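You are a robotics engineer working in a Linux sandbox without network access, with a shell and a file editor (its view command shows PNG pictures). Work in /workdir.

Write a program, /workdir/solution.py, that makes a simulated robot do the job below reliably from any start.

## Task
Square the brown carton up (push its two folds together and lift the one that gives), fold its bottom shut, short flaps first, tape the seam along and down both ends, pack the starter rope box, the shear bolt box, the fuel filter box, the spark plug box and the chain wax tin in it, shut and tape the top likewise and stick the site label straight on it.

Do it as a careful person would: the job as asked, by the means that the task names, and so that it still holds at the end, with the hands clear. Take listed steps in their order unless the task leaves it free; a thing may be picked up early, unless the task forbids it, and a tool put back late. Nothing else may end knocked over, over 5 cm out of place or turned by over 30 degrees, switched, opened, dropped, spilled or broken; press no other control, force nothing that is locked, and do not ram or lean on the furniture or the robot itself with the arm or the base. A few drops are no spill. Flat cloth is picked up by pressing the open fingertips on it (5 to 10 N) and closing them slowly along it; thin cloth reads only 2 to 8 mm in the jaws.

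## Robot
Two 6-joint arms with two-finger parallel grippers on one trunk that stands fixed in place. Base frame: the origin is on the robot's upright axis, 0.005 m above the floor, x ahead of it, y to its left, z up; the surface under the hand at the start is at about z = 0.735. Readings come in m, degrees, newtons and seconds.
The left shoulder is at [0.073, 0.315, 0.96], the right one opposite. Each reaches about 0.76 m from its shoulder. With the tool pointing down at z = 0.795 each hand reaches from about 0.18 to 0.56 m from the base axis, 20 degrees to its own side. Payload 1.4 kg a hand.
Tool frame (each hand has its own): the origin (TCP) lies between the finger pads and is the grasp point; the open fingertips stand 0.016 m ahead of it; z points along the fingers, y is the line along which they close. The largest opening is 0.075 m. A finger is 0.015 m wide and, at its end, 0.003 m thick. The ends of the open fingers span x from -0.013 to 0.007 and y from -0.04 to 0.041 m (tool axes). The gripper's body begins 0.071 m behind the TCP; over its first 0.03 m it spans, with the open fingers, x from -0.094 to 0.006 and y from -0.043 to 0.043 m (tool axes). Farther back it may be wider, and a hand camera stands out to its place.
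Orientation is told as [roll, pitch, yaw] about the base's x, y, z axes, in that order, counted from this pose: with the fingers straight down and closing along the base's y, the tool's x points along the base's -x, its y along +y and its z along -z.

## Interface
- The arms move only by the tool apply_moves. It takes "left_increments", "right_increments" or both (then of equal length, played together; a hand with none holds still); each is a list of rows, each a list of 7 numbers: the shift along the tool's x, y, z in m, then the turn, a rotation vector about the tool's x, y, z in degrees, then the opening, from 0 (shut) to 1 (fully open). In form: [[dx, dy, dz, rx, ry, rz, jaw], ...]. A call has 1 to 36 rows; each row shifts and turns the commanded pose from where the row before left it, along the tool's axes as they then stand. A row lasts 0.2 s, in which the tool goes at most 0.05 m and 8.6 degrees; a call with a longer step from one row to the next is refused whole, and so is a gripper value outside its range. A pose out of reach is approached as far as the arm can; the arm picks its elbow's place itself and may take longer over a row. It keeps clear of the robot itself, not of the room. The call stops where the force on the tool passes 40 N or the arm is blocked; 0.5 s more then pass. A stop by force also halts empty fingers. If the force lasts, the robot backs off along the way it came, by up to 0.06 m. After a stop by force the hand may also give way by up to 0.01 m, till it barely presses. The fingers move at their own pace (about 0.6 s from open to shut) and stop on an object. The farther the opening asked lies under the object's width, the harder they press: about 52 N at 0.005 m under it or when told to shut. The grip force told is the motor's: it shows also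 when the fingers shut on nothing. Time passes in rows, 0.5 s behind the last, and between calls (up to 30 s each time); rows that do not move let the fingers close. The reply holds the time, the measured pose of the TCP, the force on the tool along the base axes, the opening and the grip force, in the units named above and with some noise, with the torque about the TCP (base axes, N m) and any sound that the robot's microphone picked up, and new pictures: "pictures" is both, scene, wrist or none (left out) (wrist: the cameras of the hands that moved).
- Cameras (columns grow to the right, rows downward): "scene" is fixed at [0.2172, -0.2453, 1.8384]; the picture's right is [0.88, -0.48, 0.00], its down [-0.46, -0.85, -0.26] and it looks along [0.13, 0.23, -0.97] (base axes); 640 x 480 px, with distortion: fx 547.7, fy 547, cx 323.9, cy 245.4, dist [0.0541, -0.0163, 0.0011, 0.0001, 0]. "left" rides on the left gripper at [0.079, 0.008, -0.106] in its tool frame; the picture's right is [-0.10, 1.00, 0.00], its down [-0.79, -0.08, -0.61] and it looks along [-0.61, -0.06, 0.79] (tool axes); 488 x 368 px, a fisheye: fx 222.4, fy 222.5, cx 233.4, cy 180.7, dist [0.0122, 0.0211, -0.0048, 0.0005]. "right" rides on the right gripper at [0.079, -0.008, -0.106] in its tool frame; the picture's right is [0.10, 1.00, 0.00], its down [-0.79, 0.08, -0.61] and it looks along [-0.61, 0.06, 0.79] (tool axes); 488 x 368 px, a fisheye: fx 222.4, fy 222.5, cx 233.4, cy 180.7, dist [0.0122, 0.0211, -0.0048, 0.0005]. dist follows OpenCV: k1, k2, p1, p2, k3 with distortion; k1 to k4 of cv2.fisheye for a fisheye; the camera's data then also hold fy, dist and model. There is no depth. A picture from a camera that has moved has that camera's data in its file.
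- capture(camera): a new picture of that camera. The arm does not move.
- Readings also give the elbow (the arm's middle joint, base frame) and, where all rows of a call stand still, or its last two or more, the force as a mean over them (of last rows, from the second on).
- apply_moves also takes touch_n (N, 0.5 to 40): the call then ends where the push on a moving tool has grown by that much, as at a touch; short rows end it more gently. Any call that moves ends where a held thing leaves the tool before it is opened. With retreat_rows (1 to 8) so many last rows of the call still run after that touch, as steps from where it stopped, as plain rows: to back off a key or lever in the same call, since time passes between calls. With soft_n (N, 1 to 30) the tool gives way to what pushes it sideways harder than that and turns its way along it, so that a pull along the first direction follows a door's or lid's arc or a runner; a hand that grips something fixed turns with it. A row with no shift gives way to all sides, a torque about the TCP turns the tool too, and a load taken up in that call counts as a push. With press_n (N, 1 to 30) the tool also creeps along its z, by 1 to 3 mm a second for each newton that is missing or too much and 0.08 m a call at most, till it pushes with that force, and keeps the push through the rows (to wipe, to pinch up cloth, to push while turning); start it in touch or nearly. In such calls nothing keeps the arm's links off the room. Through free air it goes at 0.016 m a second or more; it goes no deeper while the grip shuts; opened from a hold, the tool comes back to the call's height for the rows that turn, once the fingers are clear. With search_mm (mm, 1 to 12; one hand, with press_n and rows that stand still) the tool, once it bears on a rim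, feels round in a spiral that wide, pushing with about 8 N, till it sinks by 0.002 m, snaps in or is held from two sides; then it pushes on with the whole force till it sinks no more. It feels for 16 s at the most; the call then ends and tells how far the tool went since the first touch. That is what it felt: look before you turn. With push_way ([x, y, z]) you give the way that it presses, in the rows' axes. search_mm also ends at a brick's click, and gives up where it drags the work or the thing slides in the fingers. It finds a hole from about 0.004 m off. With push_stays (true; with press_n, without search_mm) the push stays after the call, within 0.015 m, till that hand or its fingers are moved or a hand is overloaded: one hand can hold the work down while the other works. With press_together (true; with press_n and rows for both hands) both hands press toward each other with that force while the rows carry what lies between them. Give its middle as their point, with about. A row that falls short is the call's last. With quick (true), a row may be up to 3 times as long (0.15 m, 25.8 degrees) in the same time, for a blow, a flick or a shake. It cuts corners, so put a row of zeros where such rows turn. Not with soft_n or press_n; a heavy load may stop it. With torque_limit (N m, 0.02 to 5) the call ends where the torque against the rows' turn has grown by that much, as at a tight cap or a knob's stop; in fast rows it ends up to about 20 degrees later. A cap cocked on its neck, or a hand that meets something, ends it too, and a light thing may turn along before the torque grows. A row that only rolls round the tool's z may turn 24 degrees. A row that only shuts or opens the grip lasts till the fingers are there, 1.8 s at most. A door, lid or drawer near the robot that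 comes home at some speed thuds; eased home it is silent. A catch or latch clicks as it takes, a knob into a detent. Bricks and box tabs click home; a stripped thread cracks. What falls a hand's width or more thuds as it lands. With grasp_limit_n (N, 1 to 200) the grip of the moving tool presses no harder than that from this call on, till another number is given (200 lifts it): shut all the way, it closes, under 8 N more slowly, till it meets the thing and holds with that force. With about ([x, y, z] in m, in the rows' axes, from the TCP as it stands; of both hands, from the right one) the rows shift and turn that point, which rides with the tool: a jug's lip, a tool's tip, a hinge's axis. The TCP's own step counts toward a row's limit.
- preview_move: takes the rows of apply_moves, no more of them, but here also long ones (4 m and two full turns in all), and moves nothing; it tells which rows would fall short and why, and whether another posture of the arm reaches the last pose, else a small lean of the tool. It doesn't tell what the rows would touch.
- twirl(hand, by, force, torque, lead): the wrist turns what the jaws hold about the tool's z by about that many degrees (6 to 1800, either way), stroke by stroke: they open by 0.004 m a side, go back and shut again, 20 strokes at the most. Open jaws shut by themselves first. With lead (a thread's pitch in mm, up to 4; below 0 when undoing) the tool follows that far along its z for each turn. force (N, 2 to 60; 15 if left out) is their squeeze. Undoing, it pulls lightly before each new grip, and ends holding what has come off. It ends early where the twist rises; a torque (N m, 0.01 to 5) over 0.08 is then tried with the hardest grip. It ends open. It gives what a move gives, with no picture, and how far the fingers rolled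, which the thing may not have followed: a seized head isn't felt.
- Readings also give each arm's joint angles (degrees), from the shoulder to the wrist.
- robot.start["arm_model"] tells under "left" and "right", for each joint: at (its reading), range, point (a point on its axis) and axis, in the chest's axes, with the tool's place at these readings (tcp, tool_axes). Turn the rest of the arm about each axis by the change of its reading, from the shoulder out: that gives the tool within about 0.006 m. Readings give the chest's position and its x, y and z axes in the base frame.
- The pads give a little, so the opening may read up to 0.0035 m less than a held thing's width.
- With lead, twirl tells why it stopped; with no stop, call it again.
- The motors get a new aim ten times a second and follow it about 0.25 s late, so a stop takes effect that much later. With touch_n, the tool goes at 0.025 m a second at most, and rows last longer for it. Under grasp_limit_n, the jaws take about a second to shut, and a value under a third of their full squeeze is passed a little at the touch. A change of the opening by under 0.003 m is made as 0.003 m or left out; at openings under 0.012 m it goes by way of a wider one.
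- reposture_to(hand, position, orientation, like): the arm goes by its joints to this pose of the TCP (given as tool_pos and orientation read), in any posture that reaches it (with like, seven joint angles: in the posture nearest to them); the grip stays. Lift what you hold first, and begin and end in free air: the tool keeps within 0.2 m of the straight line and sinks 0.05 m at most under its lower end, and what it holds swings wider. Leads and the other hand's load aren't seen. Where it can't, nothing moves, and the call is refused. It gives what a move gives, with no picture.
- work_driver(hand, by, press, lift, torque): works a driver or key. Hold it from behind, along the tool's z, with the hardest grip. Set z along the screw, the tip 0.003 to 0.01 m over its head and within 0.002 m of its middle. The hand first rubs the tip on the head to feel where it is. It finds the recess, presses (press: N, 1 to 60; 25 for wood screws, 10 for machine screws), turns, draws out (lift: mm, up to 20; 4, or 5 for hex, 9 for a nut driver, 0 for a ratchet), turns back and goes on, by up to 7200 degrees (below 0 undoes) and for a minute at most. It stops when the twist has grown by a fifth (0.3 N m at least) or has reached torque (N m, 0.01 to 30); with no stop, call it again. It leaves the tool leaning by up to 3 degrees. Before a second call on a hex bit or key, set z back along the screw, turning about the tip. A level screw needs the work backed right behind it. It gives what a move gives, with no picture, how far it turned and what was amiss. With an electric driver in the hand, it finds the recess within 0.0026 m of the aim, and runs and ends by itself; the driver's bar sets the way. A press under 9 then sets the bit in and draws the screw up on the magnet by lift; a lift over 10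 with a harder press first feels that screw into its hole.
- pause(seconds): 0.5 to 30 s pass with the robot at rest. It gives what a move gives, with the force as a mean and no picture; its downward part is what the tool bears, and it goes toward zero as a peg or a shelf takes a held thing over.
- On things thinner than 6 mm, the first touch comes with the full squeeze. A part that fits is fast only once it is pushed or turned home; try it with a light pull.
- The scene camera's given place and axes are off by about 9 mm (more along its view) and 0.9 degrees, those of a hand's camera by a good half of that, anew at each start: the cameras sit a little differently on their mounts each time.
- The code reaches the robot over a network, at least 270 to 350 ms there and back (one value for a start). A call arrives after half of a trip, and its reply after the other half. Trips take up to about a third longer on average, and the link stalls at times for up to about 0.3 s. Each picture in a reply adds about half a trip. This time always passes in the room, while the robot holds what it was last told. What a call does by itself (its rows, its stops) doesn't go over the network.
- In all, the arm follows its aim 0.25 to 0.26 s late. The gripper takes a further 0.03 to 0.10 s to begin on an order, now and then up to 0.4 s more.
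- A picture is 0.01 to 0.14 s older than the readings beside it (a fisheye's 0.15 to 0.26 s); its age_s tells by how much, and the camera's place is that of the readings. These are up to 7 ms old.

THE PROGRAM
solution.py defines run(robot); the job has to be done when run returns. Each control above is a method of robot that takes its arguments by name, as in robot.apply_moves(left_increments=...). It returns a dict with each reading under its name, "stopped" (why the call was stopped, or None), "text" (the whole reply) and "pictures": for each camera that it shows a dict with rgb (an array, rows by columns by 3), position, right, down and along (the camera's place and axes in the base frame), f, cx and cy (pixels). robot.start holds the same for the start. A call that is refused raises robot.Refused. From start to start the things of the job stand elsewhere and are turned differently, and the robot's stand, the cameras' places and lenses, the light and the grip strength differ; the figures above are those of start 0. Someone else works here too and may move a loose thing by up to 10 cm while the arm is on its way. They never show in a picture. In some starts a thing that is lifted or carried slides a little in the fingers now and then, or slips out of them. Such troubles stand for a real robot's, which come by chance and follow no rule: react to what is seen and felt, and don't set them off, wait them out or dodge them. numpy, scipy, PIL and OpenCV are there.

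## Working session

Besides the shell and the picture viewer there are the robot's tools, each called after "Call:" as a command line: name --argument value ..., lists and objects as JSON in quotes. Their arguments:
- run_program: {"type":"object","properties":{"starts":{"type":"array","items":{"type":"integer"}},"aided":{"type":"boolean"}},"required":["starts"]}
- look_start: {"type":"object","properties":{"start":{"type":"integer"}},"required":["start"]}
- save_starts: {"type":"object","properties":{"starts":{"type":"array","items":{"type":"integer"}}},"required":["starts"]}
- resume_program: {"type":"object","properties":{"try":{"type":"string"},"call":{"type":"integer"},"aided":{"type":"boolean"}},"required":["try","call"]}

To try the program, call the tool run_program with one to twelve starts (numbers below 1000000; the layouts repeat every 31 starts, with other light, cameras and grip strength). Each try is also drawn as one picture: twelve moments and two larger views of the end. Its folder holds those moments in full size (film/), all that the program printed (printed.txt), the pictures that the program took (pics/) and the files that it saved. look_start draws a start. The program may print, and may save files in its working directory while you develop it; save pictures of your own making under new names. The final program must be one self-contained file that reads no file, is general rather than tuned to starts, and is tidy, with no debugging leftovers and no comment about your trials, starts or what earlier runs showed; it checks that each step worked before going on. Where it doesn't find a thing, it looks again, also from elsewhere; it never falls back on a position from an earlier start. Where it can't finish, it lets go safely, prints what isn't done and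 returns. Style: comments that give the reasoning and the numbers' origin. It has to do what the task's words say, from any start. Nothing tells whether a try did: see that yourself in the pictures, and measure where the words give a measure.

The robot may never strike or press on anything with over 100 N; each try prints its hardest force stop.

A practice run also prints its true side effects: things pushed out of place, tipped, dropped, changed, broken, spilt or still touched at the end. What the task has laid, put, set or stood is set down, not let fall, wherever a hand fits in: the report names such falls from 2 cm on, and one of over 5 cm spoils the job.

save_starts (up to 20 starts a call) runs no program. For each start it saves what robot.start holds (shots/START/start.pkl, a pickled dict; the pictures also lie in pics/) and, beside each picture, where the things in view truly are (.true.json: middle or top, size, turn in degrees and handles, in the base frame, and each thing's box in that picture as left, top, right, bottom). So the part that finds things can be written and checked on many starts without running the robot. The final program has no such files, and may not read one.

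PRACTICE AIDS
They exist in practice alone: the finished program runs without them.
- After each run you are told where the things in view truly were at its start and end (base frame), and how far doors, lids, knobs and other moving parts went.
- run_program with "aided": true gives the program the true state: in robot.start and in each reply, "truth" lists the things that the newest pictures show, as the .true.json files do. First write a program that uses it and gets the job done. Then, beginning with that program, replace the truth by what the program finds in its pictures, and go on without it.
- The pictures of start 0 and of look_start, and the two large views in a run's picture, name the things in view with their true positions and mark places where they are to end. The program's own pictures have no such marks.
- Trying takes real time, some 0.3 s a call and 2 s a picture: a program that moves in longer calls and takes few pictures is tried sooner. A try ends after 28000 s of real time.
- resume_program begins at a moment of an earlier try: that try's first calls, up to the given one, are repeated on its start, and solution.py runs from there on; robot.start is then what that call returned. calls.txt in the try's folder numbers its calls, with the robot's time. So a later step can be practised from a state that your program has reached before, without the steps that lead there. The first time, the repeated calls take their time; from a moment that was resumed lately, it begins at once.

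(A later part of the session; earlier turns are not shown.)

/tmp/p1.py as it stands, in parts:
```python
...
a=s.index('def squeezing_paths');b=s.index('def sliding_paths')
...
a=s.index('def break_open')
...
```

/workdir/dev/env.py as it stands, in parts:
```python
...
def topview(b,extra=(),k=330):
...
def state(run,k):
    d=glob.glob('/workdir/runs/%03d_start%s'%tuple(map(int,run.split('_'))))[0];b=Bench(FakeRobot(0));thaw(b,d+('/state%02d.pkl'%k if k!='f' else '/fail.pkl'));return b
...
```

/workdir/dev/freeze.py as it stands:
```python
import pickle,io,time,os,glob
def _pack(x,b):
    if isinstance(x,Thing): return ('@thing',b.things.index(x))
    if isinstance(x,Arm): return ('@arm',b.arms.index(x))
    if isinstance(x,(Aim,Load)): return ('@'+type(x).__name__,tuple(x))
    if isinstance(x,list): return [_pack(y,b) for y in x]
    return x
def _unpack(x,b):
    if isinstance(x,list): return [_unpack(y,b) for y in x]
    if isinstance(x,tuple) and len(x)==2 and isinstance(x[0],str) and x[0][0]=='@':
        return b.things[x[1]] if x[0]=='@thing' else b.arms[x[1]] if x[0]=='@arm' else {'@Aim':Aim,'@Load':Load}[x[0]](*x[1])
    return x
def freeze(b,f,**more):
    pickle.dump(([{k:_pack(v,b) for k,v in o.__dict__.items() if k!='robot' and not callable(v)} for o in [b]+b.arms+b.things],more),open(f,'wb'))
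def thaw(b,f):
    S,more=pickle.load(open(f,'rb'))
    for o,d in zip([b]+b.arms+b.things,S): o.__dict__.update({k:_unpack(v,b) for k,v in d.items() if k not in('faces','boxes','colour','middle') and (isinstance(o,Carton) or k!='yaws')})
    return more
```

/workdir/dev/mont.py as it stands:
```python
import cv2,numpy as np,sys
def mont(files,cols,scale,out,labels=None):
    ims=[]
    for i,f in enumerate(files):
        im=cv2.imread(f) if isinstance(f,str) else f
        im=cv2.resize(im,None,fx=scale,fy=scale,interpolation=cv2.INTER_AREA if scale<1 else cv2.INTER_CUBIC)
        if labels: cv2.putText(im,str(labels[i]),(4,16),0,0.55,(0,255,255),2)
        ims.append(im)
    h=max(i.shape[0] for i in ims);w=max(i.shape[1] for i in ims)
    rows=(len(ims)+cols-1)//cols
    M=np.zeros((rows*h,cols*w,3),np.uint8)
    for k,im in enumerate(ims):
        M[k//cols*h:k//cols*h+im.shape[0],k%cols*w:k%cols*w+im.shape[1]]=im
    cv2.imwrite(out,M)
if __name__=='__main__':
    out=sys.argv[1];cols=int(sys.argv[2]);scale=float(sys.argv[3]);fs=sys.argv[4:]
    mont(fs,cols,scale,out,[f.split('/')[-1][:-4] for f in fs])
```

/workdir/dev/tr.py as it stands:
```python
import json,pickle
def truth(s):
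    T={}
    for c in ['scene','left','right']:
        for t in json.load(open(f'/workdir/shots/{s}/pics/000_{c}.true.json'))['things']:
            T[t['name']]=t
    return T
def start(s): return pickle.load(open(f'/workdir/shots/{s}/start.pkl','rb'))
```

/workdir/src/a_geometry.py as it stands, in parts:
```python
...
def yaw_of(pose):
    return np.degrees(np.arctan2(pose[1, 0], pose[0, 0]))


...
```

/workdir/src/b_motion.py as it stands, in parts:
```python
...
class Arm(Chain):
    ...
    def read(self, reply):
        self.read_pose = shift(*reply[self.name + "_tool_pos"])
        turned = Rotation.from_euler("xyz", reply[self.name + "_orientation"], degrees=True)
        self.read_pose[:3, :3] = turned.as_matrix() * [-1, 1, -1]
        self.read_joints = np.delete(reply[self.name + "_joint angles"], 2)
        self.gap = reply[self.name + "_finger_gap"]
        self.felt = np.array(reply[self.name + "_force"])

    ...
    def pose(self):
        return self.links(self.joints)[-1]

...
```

```bash
cd /workdir && cat src/i_squaring.py src/j_handling.py src/z_run.py
```

```text
# ---------------------------------------------------------------- squaring the carton up

# The carton lies on one long wall. Its left fold stays on the table; the right one rises. Shut
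# fingertips don't slide on card or table, so they land first, push only then, and follow the card.
FLAT = LONG + SHORT + CARD
# A crease springs back to about 0.6 of the angle to which it was bent: from this one, to square.
FURTHEST = 136
SLIDE = 0.09


def left_fold(carton):
    """A frame on the table under the lying carton's left fold, x to the right and y away."""
    return carton.pose @ shift(-(LONG + SHORT * cos(carton.corner)) / 2)


def fingertip(frame, point, pitch, lean, force=NO_FORCE):
    return Aim(frame @ hand(point, 90, pitch, lean), 0, frame[:3, :3] @ force)


def pitch_in(frame, aim):
    _, forward, up = frame[:3, :3].T @ aim.pose[:3, 2]
    return np.degrees(np.arctan2(forward, -up))


def off(aim, way):
    """An aim moved out of touch."""
    return Aim(shift(*way) @ aim.pose, aim.gap, at=aim.at)


def on_short_wall(arm, corner, up, out):
    """A point so far up the short wall on an arm's side and out from its inner face."""
    return apply(shift(LONG * (arm.side < 0), 0, CARD) @ turn(Y, -corner), [up, 0, out * arm.side])


def squeezing(frame, arm, pitch, corner, force, rigid=False):
    """The left fingertip as a stop, pressed on the table so that it can't slip, and the right one
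    against its fold, as high as that is with the corner so far open; or, with the carton still
    rigid, at the same height further out. Both lean to the left: so they bear on the long walls'
    outer edges, where the push has the longest lever to open the tube."""
    fold = on_short_wall(arm, corner, SHORT + 0.002, CARD) - 0.006 * X
    if arm.side > 0:
        return fingertip(frame, [-0.01, 0, 0.004], pitch, -42, force * np.array([0.35, 0, -0.5]))
    if rigid:
        fold[0] = np.sqrt(FLAT ** 2 - fold[2] ** 2) - 0.008
    return fingertip(frame, fold + 0.003 * X, pitch, -20, -force * unit(fold))


def squeezing_paths(frame, arm, corner):
    for pitch in (20, 10, 30, 40):
        start, last = (squeezing(frame, arm, pitch, angle, 0) for angle in (corner, 42))
        beside = 0.018 * frame[:3, 0] * (arm.side < 0)
        yield abs(pitch - 20) / 1e4, [
            off(start, beside + 0.08 * Z), off(start, beside), start,
            squeezing(frame, arm, pitch, 100, 0),
            last, off(last, beside), off(last, beside + 0.07 * Z)]


def shearing(frame, arm, pitch, corner, force):
    """The left fingertip low on its wall, bearing down while that is a ramp, and the right fingers
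    over the top edge of theirs."""
    push = force * unit(np.array([LONG + SHORT * cos(corner), 0, SHORT * sin(corner)]))
    if arm.side > 0:
        return fingertip(frame, on_short_wall(arm, corner, 0.018, 0.007), pitch,
                         np.interp(corner, [70, 120], [-42, -60]),
                         push[0] * (X - max(cos(corner), 0) * Z))
    tip = (on_short_wall(arm, corner, SHORT + 0.002, CARD)
           + apply(turn(Y, min(-10, 100 - corner)), [0.0055, 0, -0.016]))
    return fingertip(frame, tip, pitch, np.interp(corner, [60, 115], [-10, -20]), -push)


def shearing_paths(frame, arm, corner, slide):
    """Over to FURTHEST and back. The tube is slid to the right as it goes over, so that all of it
    stays above where it lay."""
    for first, last in itertools.product((20, 10, 30, 40), (20, 35, 45, 55)):
        def at(angle, force):
            there = frame @ shift(slide * np.interp(angle, [65, 120], [force == 0, 1]))
            return shearing(there, arm, np.interp(angle, [45, 130], [first, last]), angle, force)
        beside = -0.014 * arm.side * frame[:3, 0]
        start, end = at(corner, 0.1), at(80, 0)
        yield (abs(first - 20) + abs(last - 20)) / 1e4, [
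            off(start, beside + 0.07 * Z), off(start, beside), start,
            *(at(angle, 3) for angle in np.linspace(corner, FURTHEST, 9)),
            *(at(angle, 0) for angle in (120, 105, 92)),
            end, off(end, 2 * beside), off(end, 3 * beside + 0.05 * Z)]


def sliding_paths(start, end, arm):
    """A fingertip grips the card about three times as well as the table does."""
    for pitch, out in itertools.product((20, 30, 40), (0.15, 0.11)):
        def on(frame, height, force):
            return fingertip(frame, [-out * arm.side, -0.03, 0.013 + height], pitch, 0, force)
        drag = 1.2 * unit(change_of(start, end)[:3]) - 2 * Z
        yield (pitch - 20) / 1e4 + (0.15 - out) / 50, [
            on(start, 0.09, NO_FORCE), on(start, 0, NO_FORCE), on(start, 0, -2 * Z), on(end, 0, drag),
            on(end, 0, NO_FORCE), on(end, 0.07, NO_FORCE)]


def squaring_options(pose, arm):
    frame = pose @ shift(-(LONG + SHORT) / 2)
    return squeezing_paths(frame, arm, 2), shearing_paths(frame, arm, 45, SLIDE)


def place_to_square_up(bench):
    """Where the flat carton should lie for both hands to have room at its folds."""
    carton, blocks = bench.carton, bench.fixtures()
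    rim = balls_on([block(*carton.boxes[0])])

    def room_at(pose):
        # The near flaps may hang over the table's edge, but not the walls.
        spare = min(distance_to(blocks, moved(pose, rim)), bench.on_table(moved(pose, rim)).min() + 0.06)
        for arm in bench.arms:
            for options in squaring_options(pose, arm):
                if spare > 0:
                    spare = min(spare, best_room(arm, options, blocks) - 0.003)
        return spare

    changes = itertools.product((0, -0.02, 0.02, -0.04, 0.04), (0, -0.025, -0.05, -0.075, -0.1), (0, -8, 8))
    return choose([(np.hypot(x, y) / 50 + abs(yaw) / 8000 + 0.004 * bool(x or y or yaw),
                    carton.pose @ placed(x, y, 0, yaw)) for x, y, yaw in changes], room_at,
                  "square the carton up")


def make_room(bench):
    """Put aside what lies round the carton, and slide it clear of the feeder and the gun."""
    carton = bench.carton
    for _ in range(4):
        pose = place_to_square_up(bench)
        keep_out = [block(-FLAT / 2, FLAT / 2, -0.3, 0.17, -1, 1, each) for each in (carton.pose, pose)]
        for arm in bench.arms:
            for options in squaring_options(pose, arm):
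                for aim in choose_path(arm, options, bench.fixtures(), "square the carton up")[:6]:
                    keep_out += blocks_at(arm, aim)
        make_way(bench, keep_out)
        if np.allclose(pose, carton.pose):
            return
        bench.move(bench.both_reach_for(lambda arm: sliding_paths(carton.pose, pose, arm),
                                        "slide the carton"), speed=0.06)
        carton.pose = pose
        bench.find(carton, bench.look())


def break_open(bench):
    """Push the folds together and lift the right one. The card first comes up as one stiff
    plate, and gives at some 20 N."""
    carton, arms = bench.carton, bench.arms
    paths = bench.both_reach_for(lambda arm: squeezing_paths(left_fold(carton), arm, carton.corner),
                                 "open the carton")
    frame = left_fold(carton)

    def squeeze(*stages):
        bench.move({arm: [squeezing(frame, arm, pitch_in(frame, paths[arm][0]), *stage)
                          for stage in stages] for arm in arms}, speed=0.05)
        return norm(bench.left.tip - bench.right.tip)

    bench.move({arm: paths[arm][:3] for arm in arms}, speed=0.07)
    flat = squeeze((carton.corner, 7), (36, 9, True))
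    gave = carton.corner > 12 or any(squeeze((36, force, True)) < flat - 0.009
                                     for force in range(13, 35, 3))
    LOG('gave', gave, norm(bench.right.aim.force))
    if gave:
        squeeze((40, 6), (55, 4), (70, 3), (85, 3), (100, 3))
        DBG('open')
        squeeze((85, 1), (70, 0), (55, 0))
    else:
        squeeze((36, 9, True), (2, 7), (2, 0))
    bench.move({arm: paths[arm][-3:] if gave else paths[arm][1::-1] for arm in arms}, speed=0.07)
    expect_tube(bench, frame, 45 if gave else 2)
    if carton.corner < 30:
        raise Failed("the carton did not open")


def expect_tube(bench, frame, corner):
    bench.carton.corner, bench.carton.pose = corner, frame @ shift((LONG + SHORT * cos(corner)) / 2)
    bench.find(bench.carton, bench.look())


def square_up(bench):
    """Open the tube, and bend it so far past square that it springs back to square."""
    carton = bench.carton
    if carton.corner < 30:
        break_open(bench)
    slide = SLIDE * (carton.corner < 60)
    bench.move(bench.both_reach_for(
        lambda arm: shearing_paths(left_fold(carton), arm, carton.corner, slide),
        "square the carton up"), speed=0.06)
    expect_tube(bench, left_fold(carton) @ shift(slide), 86)
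    if carton.corner < 76:
        raise Failed("the carton does not stay square")


# ---------------------------------------------------------------- tipping and turning the carton

def ahead(pose):
    """A pose turned by quarter turns until its x points most nearly away from the robot."""
    return pose @ turn(Z, -90 * round(yaw_of(pose) / 90))


def tipping_paths(carton, goal, arm):
    """Two fingertips hold the carton by its side walls, nearer than its middle, so that its own
    weight swings it over. It rolls as if on its far edge, which is meanwhile carried to the goal."""
    start = ahead(carton.pose)
    far, wide, high = apply(inv(start) @ carton.pose, carton.faces).max((0, 1))
    middle = carton.body[2, 3]
    wide -= SHORT / 2 * abs(cos(carton.corner)) * (wide > LONG / 2)
    for first, last, lean in itertools.product((60, 45, 30, 15), (-30, -15, 0, 15), (56, 64)):
        def at(angle, lift, force, out=0.0):
            edge = shift(z=lift) @ between(start @ shift(far), goal @ shift(-middle),
                                           np.interp(angle, [8, 65], [0, 1]))
            tip = apply(turn(Y, angle), [-far - 0.03, arm.side * (wide + 0.002 + out), middle])
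            pitch = np.interp(angle, [0, 80], [first, last + 300 * out])
            return Aim(edge @ shift(*tip) @ turn(Y, -pitch) @ hand([0, 0, 0], -arm.side * 90, lean), 0,
                       -arm.side * force * edge[:3, 1] + 0.5 * Z * (lift > 0))
        yield (75 + last - first) / 1e4 + abs(lean - 56) / 4000, [
            at(0, 0.07, 0, 0.05), at(0, 0, 0, 0.02), at(0, 0, 0), at(0, 0, 5),
            *(at(angle, 0.02, 5) for angle in np.linspace(8, 72, 7)),
            at(78, 0.002, 5), at(90, -0.001, 5), at(90, -0.001, 0), at(90, 0, 0, 0.03),
            at(90, 0.04, 0, 0.06)]


def tip_over(bench, goal):
    """Roll the carton a quarter turn away from the robot."""
    carton = bench.carton
    bench.move(bench.both_reach_for(lambda arm: tipping_paths(carton, goal, arm), "tip the carton"),
               speed=0.08)
    carton.tilt = turn(Y, 90) @ inv(ahead(carton.pose)) @ carton.pose @ carton.tilt
    carton.pose = goal
    if abs(carton.tilt[2, 2]) > 0.5:  # it stands: its ends are renamed so that +z is up
        if carton.tilt[2, 2] < 0:
            carton.tilt, carton.flaps = carton.tilt @ turn(Y, 180), np.roll(carton.flaps, 4)
            carton.corner = 180 - carton.corner
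        carton.pose, carton.tilt = goal @ carton.tilt, np.eye(4)
    bench.find(carton)


def turning_paths(top, goal, arm):
    """One hand pinches an upright long flap and takes the carton's top to the goal."""
    for side, along, back, pitch in itertools.product((1, -1), (0, 0.03, -0.03), (0, 180), (25, 10, 40)):
        grasp = hand([along, side * (SHORT + CARD) / 2, 0.04], back, pitch)
        carry = [Aim(between(top, goal, share) @ shift(z=0.004) @ grasp, 0) for share in np.linspace(0, 1, 7)]
        yield abs(along) / 20 + abs(pitch - 25) / 1e4, [
            Aim(top @ shift(z=0.09) @ grasp, 0.04), Aim(top @ grasp, 0.04), *carry,
            Aim(goal @ grasp, 0), *[Aim(goal @ grasp, 0.04)] * 3, Aim(goal @ shift(z=0.08) @ grasp, 0.04)]


def turn_to(bench, goal):
    """Bring the standing carton to a pose by one of its long flaps."""
    carton = bench.carton

    def plan():
        blocks = bench.obstacles(carton)
        options = [(cost + abs(wrap(yaw_of(goal) + half - yaw_of(carton.pose))) / 1e4, (arm, path))
                   for arm in bench.arms for half in (0, 180) for cost, path in
                   turning_paths(carton.top, goal @ placed(0, 0, carton.top[2, 3], half), arm)]
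        arm, path = choose(options, lambda option: room(*option, blocks), "turn the carton")
        bench.stand_by(bench.other(arm), [each for aim in path for each in blocks_at(arm, aim)])
        return {arm: path}

    (arm, path), = bench.reach_for(carton, plan).items()
    bench.move({arm: path[:2]}, speed=0.08)
    bench.move({arm: [path[1]._replace(gap=0)]}, grasp_limit_n=30)
    LOG('gap', arm.name, arm.gap)
    bench.move({arm: path[2:]}, speed=0.08)
    carton.pose = path[-2].pose @ inv(path[1].pose) @ carton.pose
    bench.find(carton, bench.look())


# ---------------------------------------------------------------- folding the flaps

def on_flap(top, arm, half, angle, force, pitch, yaw, out=0.0):
    """A fingertip 55 mm up the outer face of the flap on an arm's side, pushing square to it."""
    flap = top @ shift(y=arm.side * half) @ turn(X, arm.side * angle)
    tip = apply(flap, [0, arm.side * (CARD + out + 0.0075 * abs(cos(pitch + angle))), 0.054])
    return Aim(hand(tip, yaw_of(top) - arm.side * yaw, pitch), 0, -arm.side * force * flap[:3, 1])


def short_flap_paths(top, arm):
    """Bent right down into the carton, the short flaps spring back to level. The hands lean out
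    so far that they clear each other."""
    for yaw in (88, 80):
        def at(angle, force, out=0.0):
            pitch = np.interp(angle, [30, 90, 140, 170], [40, 36, 23, 10])
            return on_flap(top @ shift(z=-CARD), arm, LONG / 2, angle, force, pitch, yaw, out)
        yield (88 - yaw) / 2000, [
            off(at(0, 0, 0.06), 0.05 * Z), at(0, 0, 0.02), at(0, 0),
            *(at(angle, min(1 + angle / 12, 4.5)) for angle in range(10, 171, 20)),
            at(150, 1), at(125, 0), at(100, 0), at(75, 0), at(40, 0, 0.03), at(0, 0, 0.03)]


def long_flap_paths(top, arm):
    for yaw in (75, 90, 60):
        def at(angle, force, out=0.0):
            return on_flap(top, arm, SHORT / 2, angle, force, np.interp(angle, [45, 80], [40, 50]), yaw, out)
        yield abs(yaw - 75) / 5000, [
            off(at(0, 0, 0.06), 0.05 * Z), at(0, 0, 0.02), at(0, 0),
            *(at(angle, min(2 + angle / 6, 8)) for angle in range(10, 91, 10)), at(90, 10),
            at(75, 2), at(55, 0), at(40, 0, 0.03), at(0, 0, 0.05)]


def fold_short_flaps(bench):
    carton = bench.carton
    bench.move(bench.both_reach_for(lambda arm: short_flap_paths(ahead(carton.top), arm),
                                    "fold the short flaps"), speed=0.06)
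    carton.flaps[[1, 3]] = 90
    bench.find(carton, bench.look())


def fold_long_flaps(bench):
    carton = bench.carton
    bench.move(bench.both_reach_for(lambda arm: long_flap_paths(ahead(carton.top), arm),
                                    "fold the long flaps"), speed=0.05)
    carton.flaps[[0, 2]] = 48
    bench.find(carton, bench.look())


# ---------------------------------------------------------------- the job

STEPS = [("look round", Bench.survey),
         ("make room", make_room),
         ("square the carton up", square_up),
         ("tip", lambda b: tip_over(b, placed(.38, -.1, 0, -5))),
         ("short", fold_short_flaps),
         ("turn", lambda b: turn_to(b, placed(.38, -.12, 0, 10))),
         ("long", fold_long_flaps)]


def run(robot):
    bench = Bench(robot)
    for name, step in STEPS:
        step(bench)
```

```bash
cd /workdir && cat src/e_sight.py && sed -n 1,75p src/c_cameras.py
```

```text
# ---------------------------------------------------------------- finding things in pictures

# Colours with the table taken as neutral grey of brightness 1: the hue and how far it may be off,
# the least and greatest saturation, and the least brightness.
COLOURS = {"card": (31, 7, 0.25, 0.6, 0.35), "tape": (29, 9, 0.55, 1, 0.35),
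           "blue": (220, 20, 0.22, 1, 0.6), "red": (0, 11, 0.28, 1, 0.5),
           "green": (124, 30, 0.22, 1, 0.4), "yellow": (47, 8, 0.36, 1, 0.6),
           "orange": (20, 7, 0.36, 1, 0.6), "gun": (14, 24, 0.45, 1, 0.45),
           "white": (0, 360, -1, 0.16, 1.3), "table": (0, 360, -1, 0.09, 0.62)}


def ramp(value, width):
    return np.clip(value / width, -1, 1)


def sample(image, pixels):
    """An image's values at pixels of any shape; zero outside."""
    grid = np.float32(pixels).reshape(len(pixels), -1, 2)
    values = cv2.remap(image, grid, None, cv2.INTER_LINEAR)
    return values.reshape(pixels.shape[:-1] + image.shape[2:])


def rims(faces, count=6):
    """Points round each face, close enough together for a fisheye's bent lines."""
    shares = (np.arange(count) / count)[:, None]
    points = faces[:, :, None] + (np.roll(faces, -1, 1) - faces)[:, :, None] * shares
    return points.reshape(len(faces), -1, 3)


def silhouette(view, faces):
    mask = np.zeros(view.rgb.shape[:2], np.uint8)
    points = apply(view.inverse, rims(faces))
    for outline in view.pixels(points[points[..., 2].max(1) > 0]):
        cv2.fillPoly(mask, [np.int32(outline * 16)], 1, shift=4)
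    return mask


def unhidden(view):
    """1 where a picture shows the room, 0 where it shows the robot or the lens's rim."""
    rows, columns = view.rgb.shape[:2]
    hidden = np.uint8(norm(np.dstack(np.meshgrid(range(columns), range(rows))) - view.centre)
                      > 1.08 * view.focal[0])
    for arm, (_, gap) in view.states.items():
        frames = arm.links(view.joints(arm))
        wedge = np.array([[a[i - 1], a[i], b[i], b[i - 1]] for a, b in zip(FINGER, FINGER[1:])
                          for i in range(4)]) + gap / 2 * Y
        hidden |= silhouette(view, apply(frames[-1], np.vstack([wedge, wedge * [1, -1, 1], PALM])))
        balls = moved(view.inverse, body_balls(frames))
        for ball in balls[(balls[:, 3] > 0.01) & (balls[:, 2] > balls[:, 3])]:
            size = view.focal[0] * np.arcsin(ball[3] / norm(ball[:3]))
            cv2.circle(hidden, np.int32(view.pixels(ball[:3])).tolist(), int(size), 1, -1)
    return 1 - cv2.dilate(hidden, np.ones((9, 9)))


def balance(views):
    """Learn the table's colour in one camera: the bluish grey among all that is seen at its height."""
    ground = np.mgrid[0.3:0.62:0.01, -0.45:0.45:0.01, 0:1].reshape(3, -1).T
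    shown = np.vstack([sample(view.rgb * unhidden(view)[..., None], view.project(ground))
                       for view in views]).astype(float)
    shown = shown[shown.min(1) > 50]
    warmth = (shown[:, 0] - shown[:, 2]) / shown.sum(1)
    low, high = np.percentile(warmth, [8, 40])
    return np.median(shown[(warmth > low) & (warmth < high)], axis=0)


def evidence(view, colour):
    """For each pixel: 1 if it has the colour, -1 if not, 0 if that can't be told."""
    if not view.maps:
        view.maps["hsv"] = cv2.cvtColor(np.float32(view.rgb / view.arm.grey), cv2.COLOR_RGB2HSV)
        view.maps["unhidden"] = unhidden(view)
    if colour not in view.maps:
        hue, saturation, value = np.moveaxis(view.maps["hsv"], -1, 0)
        middle, off, least, most, bright = COLOURS[colour]
        found = np.min([ramp(off - np.abs(wrap(hue - middle)), 3), ramp(value - bright, 0.15),
                        ramp(saturation - least, 0.1)], axis=0)
        pale = ramp(most + 0.04 * (most == 1) - saturation, 0.04)
        # What is too deep a brown for card may be tape on it as well as the roll beside it.
        found = np.minimum(found, np.maximum(pale, 0) if colour == "card" else pale)
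        # Closing wipes out print and slits.
        found = cv2.morphologyEx(np.float32(found), cv2.MORPH_CLOSE, np.ones((5, 5)))
        view.maps[colour] = found * view.maps["unhidden"]
    return view.maps[colour]


CELL = 0.005
GROUND = np.dstack(np.mgrid[0.05:0.95:CELL, -0.85:0.85:CELL])


def from_above(views, colour, height):
    """What the views say of a colour on a level plane; only what lies in it shows alike in all."""
    plane = np.dstack([GROUND, np.full(GROUND.shape[:2], height)])
    said = np.array([sample(evidence(view, colour), view.project(plane))
                     / norm(plane - view.pose[:3, 3]) ** 2 for view in views])
    return np.float32(said.sum(0) / (np.abs(said).sum(0) + 0.3))


def likely_places(plan, faces, yaws):
    """(score, x, y, yaw) for each yaw, best first: where the faces, seen from above, lie on the
    colour and have none of it round them."""
    reach = int(norm(faces[..., :2]).max() / CELL) + 4
    places = []
    for yaw in yaws:
        inside = np.zeros((2 * reach + 1,) * 2, np.float32)
        for face in apply(turn(Z, yaw), faces):
            cv2.fillPoly(inside, [np.int32((face[:, 1::-1] / CELL + reach) * 16)], 1, shift=4)
        around = cv2.dilate(inside, np.ones((7, 7))) - inside
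        score = cv2.filter2D(plan, -1, inside / inside.sum() - around / around.sum(),
                             borderType=cv2.BORDER_CONSTANT) / 2
        places.append((score.max(), *GROUND.reshape(-1, 2)[score.argmax()], yaw))
    return sorted(places, reverse=True)


def outline_misses(view, colour, faces, reach):
    """Along a model's outline: which of its rim points show, their outward normals and lengths in
    the picture, and how far out (in pixels; nan if nowhere near) the colour ends there."""
    ends = view.project(rims(faces, 12))
    middles = ends[:, 1::2].reshape(-1, 2)
    along = (np.roll(ends[:, ::2], -1, 1) - ends[:, ::2]).reshape(-1, 2)
    normals = unit(along[:, ::-1] * [1, -1])
    mask, found = np.float32(silhouette(view, faces)), evidence(view, colour)
    sides = sample(mask, middles - 1.5 * normals) - sample(mask, middles + 1.5 * normals)
    shows = np.flatnonzero((np.abs(sides) > 0.6) & (sample(view.maps["unhidden"], middles) > 0))
    if not len(shows):
        return shows, np.zeros((0, 2)), np.zeros(0), np.zeros(0)
    normals = normals[shows] * np.sign(sides[shows, None])
    steps = np.arange(-reach - 3, reach + 3.1, 0.5)
    profile = sample(found, middles[shows, None] + steps[:, None] * normals[:, None])
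    runs = cv2.blur(profile, (5, 1))
    inner, outer = runs[:, 3:-9], -runs[:, 9:-3]
    edge = (inner + outer) * (np.minimum(inner, outer) > 0.25)
    best = (edge * (1 - 0.25 * (steps[6:-6] / max(reach, 8)) ** 2)).argmax(1)
    misses = np.where(edge.max(1) > 0, steps[6:-6][best], np.nan)
    return shows, normals, np.minimum(norm(along[shows]), 25), misses


Fit = namedtuple("Fit", "values match shown doubt")
# How far from the outline, in pixels, the edges are sought in each round of a fit.
FROM_AFAR = (30, 25, 20, 14, 10, 7, 5, 4, 3, 3)


def fit(views, model, values, doubt, reaches=FROM_AFAR[3:]):
    """Adjust a model's values until its outlines lie on the colours' edges in all the views.

    model(values) gives {colour: faces}. match is the share of the outline that lies within two
    pixels of an edge, shown the outline's length in pixels, doubt what is left of the first doubt.
    """
    first, doubt = np.array(values, float), np.array(doubt, float)
    values = first.copy()
    for reach in reaches:
        parts = model(values)
        varied = [model(values + change) for change in np.diag(doubt * 1e-3)]
        normal, slope = np.eye(len(values)), (first - values) / doubt
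        matched = shown = 0.0
        for colour, faces in parts.items():
            points = np.array([rims(each[colour], 12)[:, 1::2].reshape(-1, 3)
                               for each in [parts] + varied])
            for view in views:
                shows, normals, lengths, misses = outline_misses(view, colour, faces, max(reach, 6))
                pixels = view.project(points[:, shows])
                effect = ((pixels[1:] - pixels[0]) * normals).sum(-1) / 1e-3
                # About every 20 pixels of outline count as one measurement good to a pixel; close
                # by, where a pixel is under 1.5 mm, that is the unit instead.
                size = np.maximum(0.0015 * view.focal[0] / norm(points[0, shows] - view.pose[:3, 3]), 1)
                lengths = lengths / size
                weights = np.nan_to_num(lengths / 20 / (size ** 2 + (2.5 * misses / reach) ** 2))
                normal += effect * weights @ effect.T
                slope += effect @ (weights * np.nan_to_num(misses))
                matched += lengths[np.abs(misses) <= 2 * size].sum()
                shown += lengths.sum()
        values += np.linalg.solve(normal, slope) * doubt
    return Fit(values, matched / max(shown, 1), shown, np.sqrt(np.diag(inv(normal))) * doubt)


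# ---------------------------------------------------------------- the cameras and their calibration

def camera_pose(picture):
    pose = shift(*picture["position"])
    axes = np.column_stack([picture["right"], picture["down"], picture["along"]])
    pose[:3, :3] = Rotation.from_matrix(axes).as_matrix()
    return pose


class View:
    """A picture from a hand's fisheye camera, with the state of both arms when it was taken."""

    def __init__(self, picture, arm, arms):
        self.rgb = np.ascontiguousarray(picture["rgb"], np.uint8)
        self.focal = np.array([picture["f"], picture["fy"]])
        self.centre = np.array([picture["cx"], picture["cy"]])
        self.lens = np.r_[picture["dist"][::-1], 1]
        self.arm = arm
        self.states = {each: (each.joints - each.zero_error, each.gap) for each in arms}
        self.maps = {}
        self.place()

    def joints(self, arm):
        return self.states[arm][0] + arm.zero_error

    def place(self):
        self.pose = self.arm.links(self.joints(self.arm))[-1] @ self.arm.mount
        self.inverse = inv(self.pose)

    def project(self, points):
        return self.pixels(apply(self.inverse, points))

    def pixels(self, points):
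        """Where points of the camera's frame show."""
        angle = np.minimum(np.arctan2(norm(points[..., :2]), points[..., 2]), 1.6)
        radius = angle * np.polyval(self.lens, angle ** 2)
        return unit(points[..., :2]) * radius[..., None] * self.focal + self.centre

    def rays(self, pixels):
        flat = (pixels - self.centre) / self.focal
        angles = np.linspace(0, 1.6, 400)
        angle = np.interp(norm(flat), angles * np.polyval(self.lens, angles ** 2), angles)[..., None]
        return np.concatenate([unit(flat) * np.sin(angle), np.cos(angle)], -1)


def features(view, sisters):
    """SIFT features as rays and descriptors. What stays dark in all pictures of one camera is its
    own gripper or the lens's rim, and is left out."""
    usual = np.percentile([other.rgb[..., 1] for other in sisters], 85, axis=0)
    free = cv2.erode(np.uint8(usual > 0.6 * np.median(usual)), np.ones((9, 9)))
    sift = cv2.SIFT_create(1500, contrastThreshold=0.015)
    points, marks = sift.detectAndCompute(cv2.cvtColor(view.rgb, cv2.COLOR_RGB2GRAY), free)
    # OpenCV's doubling of the picture moves its key points by a quarter of a pixel.
    return (view.rays(np.array([point.pt for point in points]) - 0.25),
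            np.sqrt(marks / marks.sum(1, keepdims=True)))


def matches(one, two, pose_one, pose_two):
    """Index pairs of features that look alike and agree with one motion of the camera."""
    alike = one[1] @ two[1].T
    i, j = np.arange(len(alike)), alike.argmax(1)
    best, mutual = alike[i, j], alike.argmax(0)[j] == i
    alike[i, j] = 0
    a, b = one[0] @ pose_one[:3, :3].T, two[0][j] @ pose_two[:3, :3].T
    roughly = np.abs(np.cross(a, b) @ unit(pose_two[:3, 3] - pose_one[:3, 3])) < 0.25
    keep = mutual & (1 - best < 0.7 * (1 - alike.max(1))) & roughly & ((a * b).sum(1) > 0.5)
    if keep.sum() < 15:
        return np.zeros((0, 2), int)
    a, b = one[0][keep], two[0][j[keep]]
    _, agree = cv2.findEssentialMat(a[:, :2] / a[:, 2:], b[:, :2] / b[:, 2:], np.eye(3),
                                    cv2.RANSAC, 0.99, 0.008)
    return np.c_[i, j][keep][(agree[:, 0] > 0) & (agree.sum() >= 12)]
```

```bash
cd /workdir && cat dev/env.py dev/mk.py dev/hook.py dev/x_grip.py dev/vw.py; cat /tmp/t4.py; nproc
```

```text
# exec'd by offline scripts: loads src + helpers
import sys,glob,pickle,time,os,json
sys.path.insert(0,'/workdir/dev')
for _f in sorted(glob.glob('/workdir/src/*.py')): exec(compile(open(_f).read(),_f,'exec'))
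from tr import truth,start
from mont import mont
np.set_printoptions(precision=3,suppress=True,linewidth=200)
def load_survey(s,cal=True):
    d=glob.glob('/workdir/runs/042_start%d'%s)[0];st,A=pickle.load(open(d+'/survey.pkl','rb'));arms={}
    for n,a in A.items():
        arms[n]=Arm(n,start(s));arms[n].__dict__.update({k:x for k,x in a.items() if k!='shoulder'})
    views=[]
    for x in st:
        v=View.__new__(View);v.__dict__.update(x);v.arm=arms[x['arm']];v.states={arms[n]:q for n,q in x['states'].items()};views.append(v)
    arms=list(arms.values())
    if cal:
        for a,(z,m,sh,cl) in zip(arms,pickle.load(open(d+'/cal.pkl','rb'))): a.zero_error=z;a.mount=m;a.shoulder=shift(*sh-.74*Z);a.cloud=cl-.74*Z
    for v in views: v.place()
    for a in arms: a.grey=balance([v for v in views if v.arm is a])
    return views,arms,d
def drawpoly(im,v,P,col,k=1,closed=True):
    P=np.asarray(P,float);Q=np.vstack([np.linspace(a,b,8) for a,b in zip(P,np.roll(P,-1,0))]);uv=v.pixels(apply(inv(v.pose),Q))
    cv2.polylines(im,[np.int32(((uv+.5)*k-.5)*16)],True,col,1,cv2.LINE_AA,4)
def big(v,k): return cv2.resize(v.rgb[...,::-1],None,fx=k,fy=k,interpolation=cv2.INTER_CUBIC)

def outline(im,v,faces,col=(255,0,255)):
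    cv2.drawContours(im,cv2.findContours(silhouette(v,faces),cv2.RETR_LIST,cv2.CHAIN_APPROX_NONE)[0],-1,col,1)
class FakeRobot:
    class Refused(Exception): pass
    def __init__(s,n): s.start=start(n)
def replay_survey(s):
    views,arms,d=load_survey(s,False);b=Bench(FakeRobot(s));b.left,b.right=b.arms=arms;it=iter(views)
    for v in views:v.maps={}
    b.swing=lambda *a,**k:None;b.look=lambda *a:[next(it),next(it)]
    b.survey();del b.swing,b.look;return b,views
def fake_bench(s):
    f='/workdir/dev/benches/%d.pkl'%s
    if os.path.exists(f):
        b=Bench(FakeRobot(s));thaw(b,f);return b
    b=Bench(FakeRobot(s));T=truth(s);z0=[t for t in T.values() if 'box' in t['name']][0]['foot_top_z'][0]
    for a in b.arms: a.shoulder=Chain(a.side,z0).shoulder;a.aim=Aim(a.links(SURVEY[-1])[-1],0);a.gap=0
    I=T['brown carton inside'];b.carton.pose=placed(*I['top'][:2],0,I['yaw'])@shift(.075,.045)
    for t in b.things[2:]:
        n=[k for k in T if k.endswith(t.name)]
        if n: t.pose=placed(*T[n[0]]['centre'][:2],t.height,T[n[0]]['yaw']+90*(t is b.label))
    return b
exec(open('/workdir/dev/freeze.py').read())
def LOG(*a): pass
def DBG(*a): pass
def dry(b,verbose=False):
    "make a bench run without a robot: moves succeed at once, things are where expected"
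    b.rows=0
    def call(control,**k):
        b.rows+=max([len(v) for n,v in k.items() if n.endswith('increments')]+[0])+4
        for a in b.arms:
            q=a.joints_for(shift(*.02*unit(a.aim.force)*(norm(a.aim.force)>18))@a.aim.pose)[0];a.read_joints=q-a.zero_error-a.strain(q,a.aim)[1]
            if a.aim.gap>0 or not a.load.blocks: a.gap=a.aim.gap
            if 'grasp_limit_n' in k and a.name+'_increments' in k:
                t=min([t for t in b.things if t.pose is not None],key=lambda t:distance_to(t.blocks(),np.r_[a.tip,0][None]));a.gap=t.size[1] if isinstance(t,Good) else .022 if t is b.gun else .003
        return {'stopped':None,'heard':'rip snap'}
    b.call=call;b.look=lambda *a:[None]
    for t in b.things: t.refit=lambda *a,**k:True
    return b
def load_views(run,*ns,state=None):
    d=glob.glob('/workdir/runs/%03d_start%s'%tuple(map(int,run.split('_'))))[0];b=Bench(FakeRobot(0));thaw(b,d+'/'+state+'.pkl' if state else sorted(glob.glob(d+'/state*.pkl'))[-1]);arms={a.name:a for a in b.arms};out=[]
    for n in ns:
        for f in sorted(glob.glob(d+'/views/%03d_*.pkl'%n)):
            x=pickle.load(open(f,'rb'));v=View.__new__(View);v.__dict__.update(x);v.arm=arms[x['arm']];v.states={arms[k]:q for k,q in x['states'].items()};v.place();out.append(v)
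    return b,out
def topview(b,extra=(),k=330):
    im=np.full((int(.95*k),int(1.6*k),3),40,np.uint8)
    def px(P): P=np.asarray(P);return np.int32(np.c_[(.85-P[:,1])*k,(.95-P[:,0])*k])
    def hull(bl): return cv2.convexHull(px(apply(bl[0],np.array(list(itertools.product((-1,1),repeat=3)))*bl[1])))
    if b.table is not None: cv2.fillPoly(im,[px(apply(b.table,TABLE_TOP[0]))],(110,110,110))
    C=dict(white=(230,230,230),card=(100,150,190),gun=(60,60,220),blue=(255,80,0),red=(0,0,255),green=(0,200,0),yellow=(0,230,230),orange=(0,130,255))
    for t in b.things:
        for bl in t.blocks(): cv2.fillPoly(im,[hull(bl)],C[t.colour])
    for bl in list(extra)+CHEST: cv2.polylines(im,[hull(bl)],True,(255,0,255),1)
    return im
def state(run,k):
    d=glob.glob('/workdir/runs/%03d_start%s'%tuple(map(int,run.split('_'))))[0];b=Bench(FakeRobot(0));thaw(b,d+('/state%02d.pkl'%k if k!='f' else '/fail.pkl'));return b
def watch(b):
    "dry bench that prints the least distance between the arms in two-handed moves"
    m=b.move
    def mv(paths,speed=.12,**k):
        if speed<.2 and max(map(len,paths.values()))>1:
            P={a:paths.get(a,[a.aim]) for a in b.arms};n=max(map(len,P.values()));d=[]
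            for i in range(n):
                l,r=(P[a][min(i,len(P[a])-1)] for a in b.arms);A,B=(arm_balls(a.links(a.joints_for(x.pose)[0]),x.gap or 0,a.load) for a,x in zip(b.arms,(l,r)))
                d.append((norm(A[:,None,:3]-B[:,:3])-A[:,3:]-B[:,3]).min())
            if min(d)<.03: print('   arms apart',np.round(np.array(d)*1e3).astype(int))
        return m(paths,speed,**k)
    b.move=mv;return b
# mk.py [from=RUN_startS:STEP] [stop=K] [dbg=N] [x=extra.py]  -> solution.py (dev build)
import sys,glob,pickle
A=dict(a.split('=') for a in sys.argv[1:]);C={k:int(v) for k,v in A.items() if k in('stop','dbg','split')}
if 'cams' in A: C['cams']=A['cams']
if 'from' in A:
    r,k=A['from'].split(':');r,s=r.split('_');d=glob.glob('/workdir/runs/%03d_start%s'%(int(r),s))[0];C['src']=d+'/state%02d.pkl'%int(k);C['first']=int(A.get('first',k))
    print('resume',d.split('/')[-1],pickle.load(open(C['src'],'rb'))[1]['n'])
s=''.join(open(f).read() for f in sorted(glob.glob('/workdir/src/*.py')))+'\nCFG=%r\n'%C+open('/workdir/dev/freeze.py').read()+open('/workdir/dev/hook.py').read()+(open(A['x']).read() if 'x' in A else '')
compile(s,'solution.py','exec');open('/workdir/solution.py','w').write(s)

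# ======== dev hook
np.set_printoptions(precision=3,suppress=True,linewidth=220)
class G: n=0;t=0;b=None;f=None;truth={};seen={};views=[]
def LOG(*a):
    if G.f is None: G.f=open('log.txt','w')
    print(*['%.4g'%x if isinstance(x,float) else x for x in a],file=G.f,flush=True)
def TRUE():
    S=G.seen
    return ' '.join('%s=%d'%(''.join(w[0] for w in n.split()),t['now']) for n,t in sorted(S.items()) if 'now' in t and abs(t['now'])>2 and n not in('back wall','right wall'))+''.join(' %s=%s %d'%(n[:5],S[n]['centre'][:2],S[n]['yaw']) for n in ('brown carton',) if n in S)
def STATE(b,arms=None):
    return ' '.join('|%s e%s %.0fd F%s g%d'%(a.name[0],((apply(a.pose,a.aim.at)-apply(a.aim.pose,a.aim.at))*1e3).round().astype(int),norm(change_of(a.pose,a.aim.pose)[3:]),a.felt.round().astype(int),a.gap*1e3) for a in arms or b.arms)
def DBG(tag,level=1):
    b=G.b
    if level<=CFG.get('dbg',1):
        r=_call(b,'apply_moves',**{a.name+'_increments':[[0]*6+[float(a.aim.gap/OPENING)]] for a in b.arms},pictures=CFG.get('cams','both'))
        for a in b.arms:
            if a.name in r['pictures']: View(r['pictures'][a.name],a,b.arms)
    LOG('  >',tag,'#%d t=%.0f'%(G.n,G.t),STATE(b),TRUE())
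_call0=Rig.call
def _call(s,control,**k):
    G.n+=1
    r=_call0(s,control,**k);G.t=r['t']
    G.seen={t['name'].replace('brown carton ',''):t for t in r.get('truth',[])};G.truth.update(G.seen)
    odd={a:v for a,v in r.items() if not a.startswith(('left_','right_','chest','left joints','right joints','stopped ')) and a not in('t','text','truth','pictures','stops so far') and v}
    if 'scene' in (r.get('pictures') or {}): os.makedirs('views',exist_ok=True);pickle.dump(dict(r['pictures']['scene']),open('views/%03d_scene.pkl'%G.n,'wb'))
    if odd: LOG('  !! #%d'%G.n,odd,STATE(s))
    return r
Rig.call=_call
_move=Rig.move
def _mv(s,paths,speed=.12,rest=0,**k):
    n=CFG.get('split',0);L=max(map(len,paths.values()))
    if not n or speed>.2 or L<=n: return _move(s,paths,speed,rest,**k)
    h=''
    for i in range(0,L,n):
        r=_move(s,{a:p[i:i+n] or p[-1:] for a,p in paths.items()},speed,rest*(i+n>=L),**k);h+=r['heard'];DBG('%d/%d'%(min(i+n,L),L))
    return dict(r,heard=h)
Rig.move=_mv
_vinit=View.__init__
def _vi(s,*a):
    _vinit(s,*a);s.n=G.n;os.makedirs('views',exist_ok=True)
    pickle.dump(dict(s.__dict__,arm=s.arm.name,states={a.name:x for a,x in s.states.items()}),open('views/%03d_%s.pkl'%(G.n,s.arm.name),'wb'))
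View.__init__=_vi
_acc=Thing.accept
def _ac(s,f):
    old=s.pose;r=_acc(s,f)
    if G.n>18 or not r: LOG('  fit #%d'%G.n,s.name,'' if r else 'NO',f.values[:2],np.round(f.values[2:]).astype(int),'m%.2f %d'%(f.match,f.shown),'' if old is None else 'd%s'%np.round(np.r_[(f.values[:2]-old[:2,3])*1e3,wrap(f.values[2]-yaw_of(old))]).astype(int),TRUE() if s.name=='carton' else '')
    return r
Thing.accept=_ac
_finit=Failed.__init__
def _fi(s,*a): _finit(s,*a);LOG('  FAILED #%d'%G.n,*a)
Failed.__init__=_fi
def run(robot):
    import traceback
    first=0;src=CFG.get('src')
    if src:
        class R0: start=pickle.load(open('/workdir/shots/0/start.pkl','rb'))
        b=Bench(R0);b.robot=robot;m=thaw(b,src);G.n=m['n'];first=CFG['first'];G.truth=m.get('truth',{})
    else: b=Bench(robot)
    G.b=b
    try:
        for k,(name,step) in enumerate(STEPS):
            if k<first: continue
            freeze(b,'state%02d.pkl'%k,n=G.n,truth=G.truth)
            if k>=CFG.get('stop',99): break
            LOG('== %d %s #%d t=%.0f'%(k,name,G.n,G.t));step(b)
        else: freeze(b,'state%02d.pkl'%(k+1),n=G.n,truth=G.truth)
        if 'extra' in globals(): extra(b);freeze(b,'state99.pkl',n=G.n,truth=G.truth)
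        LOG('== END #%d t=%.0f'%(G.n,G.t))
    except Exception as e:
        LOG(traceback.format_exc() if not isinstance(e,Failed) else ' <- '.join('%s:%d'%(x.name,x.lineno) for x in traceback.extract_tb(e.__traceback__)[::-1]));freeze(b,'fail.pkl',n=G.n,truth=G.truth);print('FAIL',e)
        CFG['dbg']=9;DBG('fail')
def WZ(): return [(n[0],t['centre']) for n,t in G.seen.items() if n in('left wall','right wall')]
def extra(b):
    c=b.carton
    for lean,pitch,force in ((60,0,4),(54,0,4),(54,0,2.5),(48,0,4)):
        def P(arm):
            f=ahead(c.pose)
            def at(z,F,out=0): return Aim(f@shift(0,arm.side*(.118+out),.075+z)@turn(Y,-pitch)@hand([0,0,0],-arm.side*90,lean),0,-arm.side*F*f[:3,1])
            return [at(.03,0,.04),at(0,0,.02),at(0,0),at(0,force),at(.025,force),at(0,force),at(0,0),at(0,0,.03)]
        paths=b.reach_for(c,lambda:{a:P(a) for a in b.arms})
        for i,j in ((0,4),(4,5),(5,9)):
            b.move({a:p[i:j] for a,p in paths.items()},speed=.06)
            if j<9: DBG((lean,force,j),2);LOG(WZ())
# vw.py RUN_start first last [cams=lrs] [size] [zoom]: pictures by call number (l,r wrist; s scene)
import sys;exec(open('/workdir/dev/env.py').read());import cam
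a=sys.argv;ims=[];lab=[];cams=a[4] if len(a)>4 else 'lr';S=int(a[5]) if len(a)>5 else 380;zoom=float(a[6]) if len(a)>6 else 1
for run in a[1].split(','):
  d=glob.glob('/workdir/runs/%03d_start%s'%tuple(map(int,run.split('_'))))[0];fs=sorted(glob.glob(d+'/views/*.pkl'));last=int(fs[-1].split('/')[-1][:3])
  ns=[int(x) for x in a[2].split(',')] if ',' in a[2] else range(int(a[2])%(last+1),int(a[3])%(last+1)+1)
  b=Bench(FakeRobot(0));thaw(b,sorted(glob.glob(d+'/state*.pkl'))[-1]);P=np.r_[(b.carton.pose[:2,3] if b.carton.pose is not None else [.42,0]),.82]
  for f in fs:
    n,c=os.path.basename(f)[:-4].split('_')
    if int(n) not in ns or c[0] not in cams: continue
    x=pickle.load(open(f,'rb'));im=np.ascontiguousarray(x['rgb'][...,::-1])
    if c=='scene':
        R=np.array([x['right'],x['down'],x['along']]);pr=lambda P:(lambda p:p[:2]/p[2]*x['f']+[x['cx'],x['cy']])(R@(P-x['position']));w=.33/zoom
        im=cv2.warpAffine(im,cv2.getAffineTransform(np.float32([pr(P),pr(P-w*Y),pr(P+w*X)]),np.float32([[S/2,S*.375],[S,S*.375],[S/2,-S*.125]])),(S,int(S*.75)),flags=cv2.INTER_CUBIC)
    else:
        im=cv2.getRectSubPix(im,(int(488/zoom),int(368/zoom)),(243.5-20*(zoom>1),183.5-20*(zoom>1)));im=cv2.resize(im[::-1,::-1],(S,int(S*.75)),interpolation=cv2.INTER_AREA if S*zoom<488 else cv2.INTER_CUBIC)
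    ims.append(im);lab.append(n+c[0])
mont(ims,min(len(ims),max(1,1560//S)//len(cams)*len(cams)),1,'/workdir/v/a.png',lab)
exec(open('/workdir/dev/env.py').read())
b=watch(dry(state(sys.argv[1],int(sys.argv[2]))))
for n,f in STEPS[int(sys.argv[2]):]:
    t=time.time();f(b);print(n,b.rows,round(time.time()-t,1),b.carton.pose[:2,3],yaw_of(b.carton.pose).round())
2
```

View /workdir/start0/pics/000_scene.png

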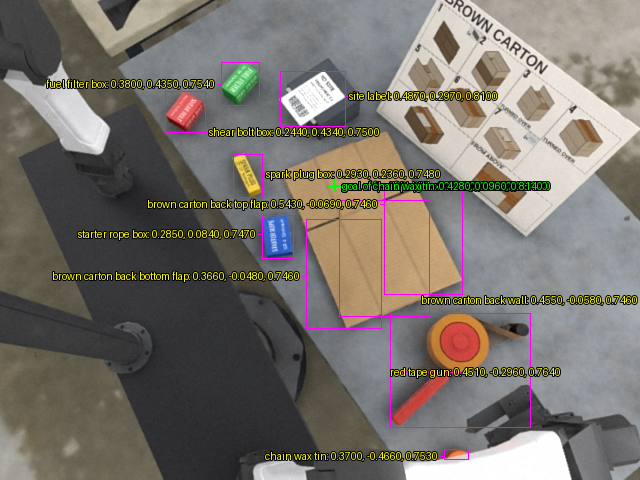

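```bash
cd /workdir && ls dev && cat dev/e9.py && python3 -c "
exec(open('/workdir/dev/env.py').read())
b=state('46_6',3)
for t in b.things: print(t.name,t.pose[:3,3],yaw_of(t.pose).round())
print(b.table[:3,3],yaw_of(b.table))
cv2.imwrite('v/a.png',topview(b,k=500))
"
```

```text
b.sh
benches
cal
cam.py
dry.py
e1.py
e10.py
e11.py
e12.py
e13.py
e14.py
e15.py
e16.py
e17.py
e18.py
e19.py
e2.py
e20.py
e21.py
e22.py
e23.py
e24.py
e3.py
e4.py
e5.py
e6.py
e7.py
e8.py
e9.py
env.py
freeze.py
hook.py
kfit.py
last.sh
lay.py
lg.sh
lib0.py
lib1.py
lp.sh
mk.py
mont.py
sm.py
sub.py
tr.py
vw.py
x_grip.py
x_mu.py
x_self.py
x_survey.py
def run(robot):
    b=Bot(robot); b.resume('019',25); yaw=-89; z0=.734
    u=rot(Z,yaw)@X; v=np.cross(Z,u); c=np.array([.466,.043,z0+.079])+.045*v+.005*u; Rz=rot(Z,yaw+90)
    def H(h,c,pitch,out=0,f=0,lean=45):
        s=SIDE[h]; return push(h,tip(c-s*(.116+out)*u,Rz@rot(Y,-pitch)@rot(X,-s*lean)@DOWN,0),s*f*u,(0,0,.016))
    def both(*a,**k): return {h:H(h,*a,**k) for h in SIDE}
    p,R,_=b.cmd['left']
    b.go(left=(p+.07*Z-.01*u,R,0))
    g=c-.025*v
    b.go(**both(g,60,.03),tag='beside',pictures='scene')
    b.go(**both(g,60,0,5),step=.008,tag='grip',pictures='scene')
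    for pitch,x,z in ((50,.48,.11),(30,.47,.15),(10,.46,.18),(-5,.45,.19),(-18,.45,.185),(-18,.45,.145)):
        g=np.array([x,.02,z0+z]); b.go(**both(g,pitch,0,5),step=.012,turn=4,tag='p%d'%pitch,pictures='scene')
    b.go(**both(g,-18,.03),step=.008,tag='free',pictures='scene')
    b.go(**both(g+.05*Z,0,.05),step=.02,tag='free',pictures='both')
    for n,t in b.seen.items(): 'wall' in n and log(t)
leaflet [ 0.642 -0.296  0.   ] -16.0
carton [ 0.337 -0.213  0.   ] -94.0
tape gun [ 0.297 -0.523  0.029] -6.0
label [ 0.534 -0.001  0.075] -15.0
starter rope box [0.442 0.28  0.   ] 78.0
shear bolt box [0.413 0.167 0.   ] 171.0
fuel filter box [0.406 0.373 0.   ] 12.0
spark plug box [0.526 0.14  0.   ] -18.0
chain wax tin [ 0.162 -0.648  0.   ] 0.0
[ 0.516 -0.266  0.   ] -14.980781018222892
```

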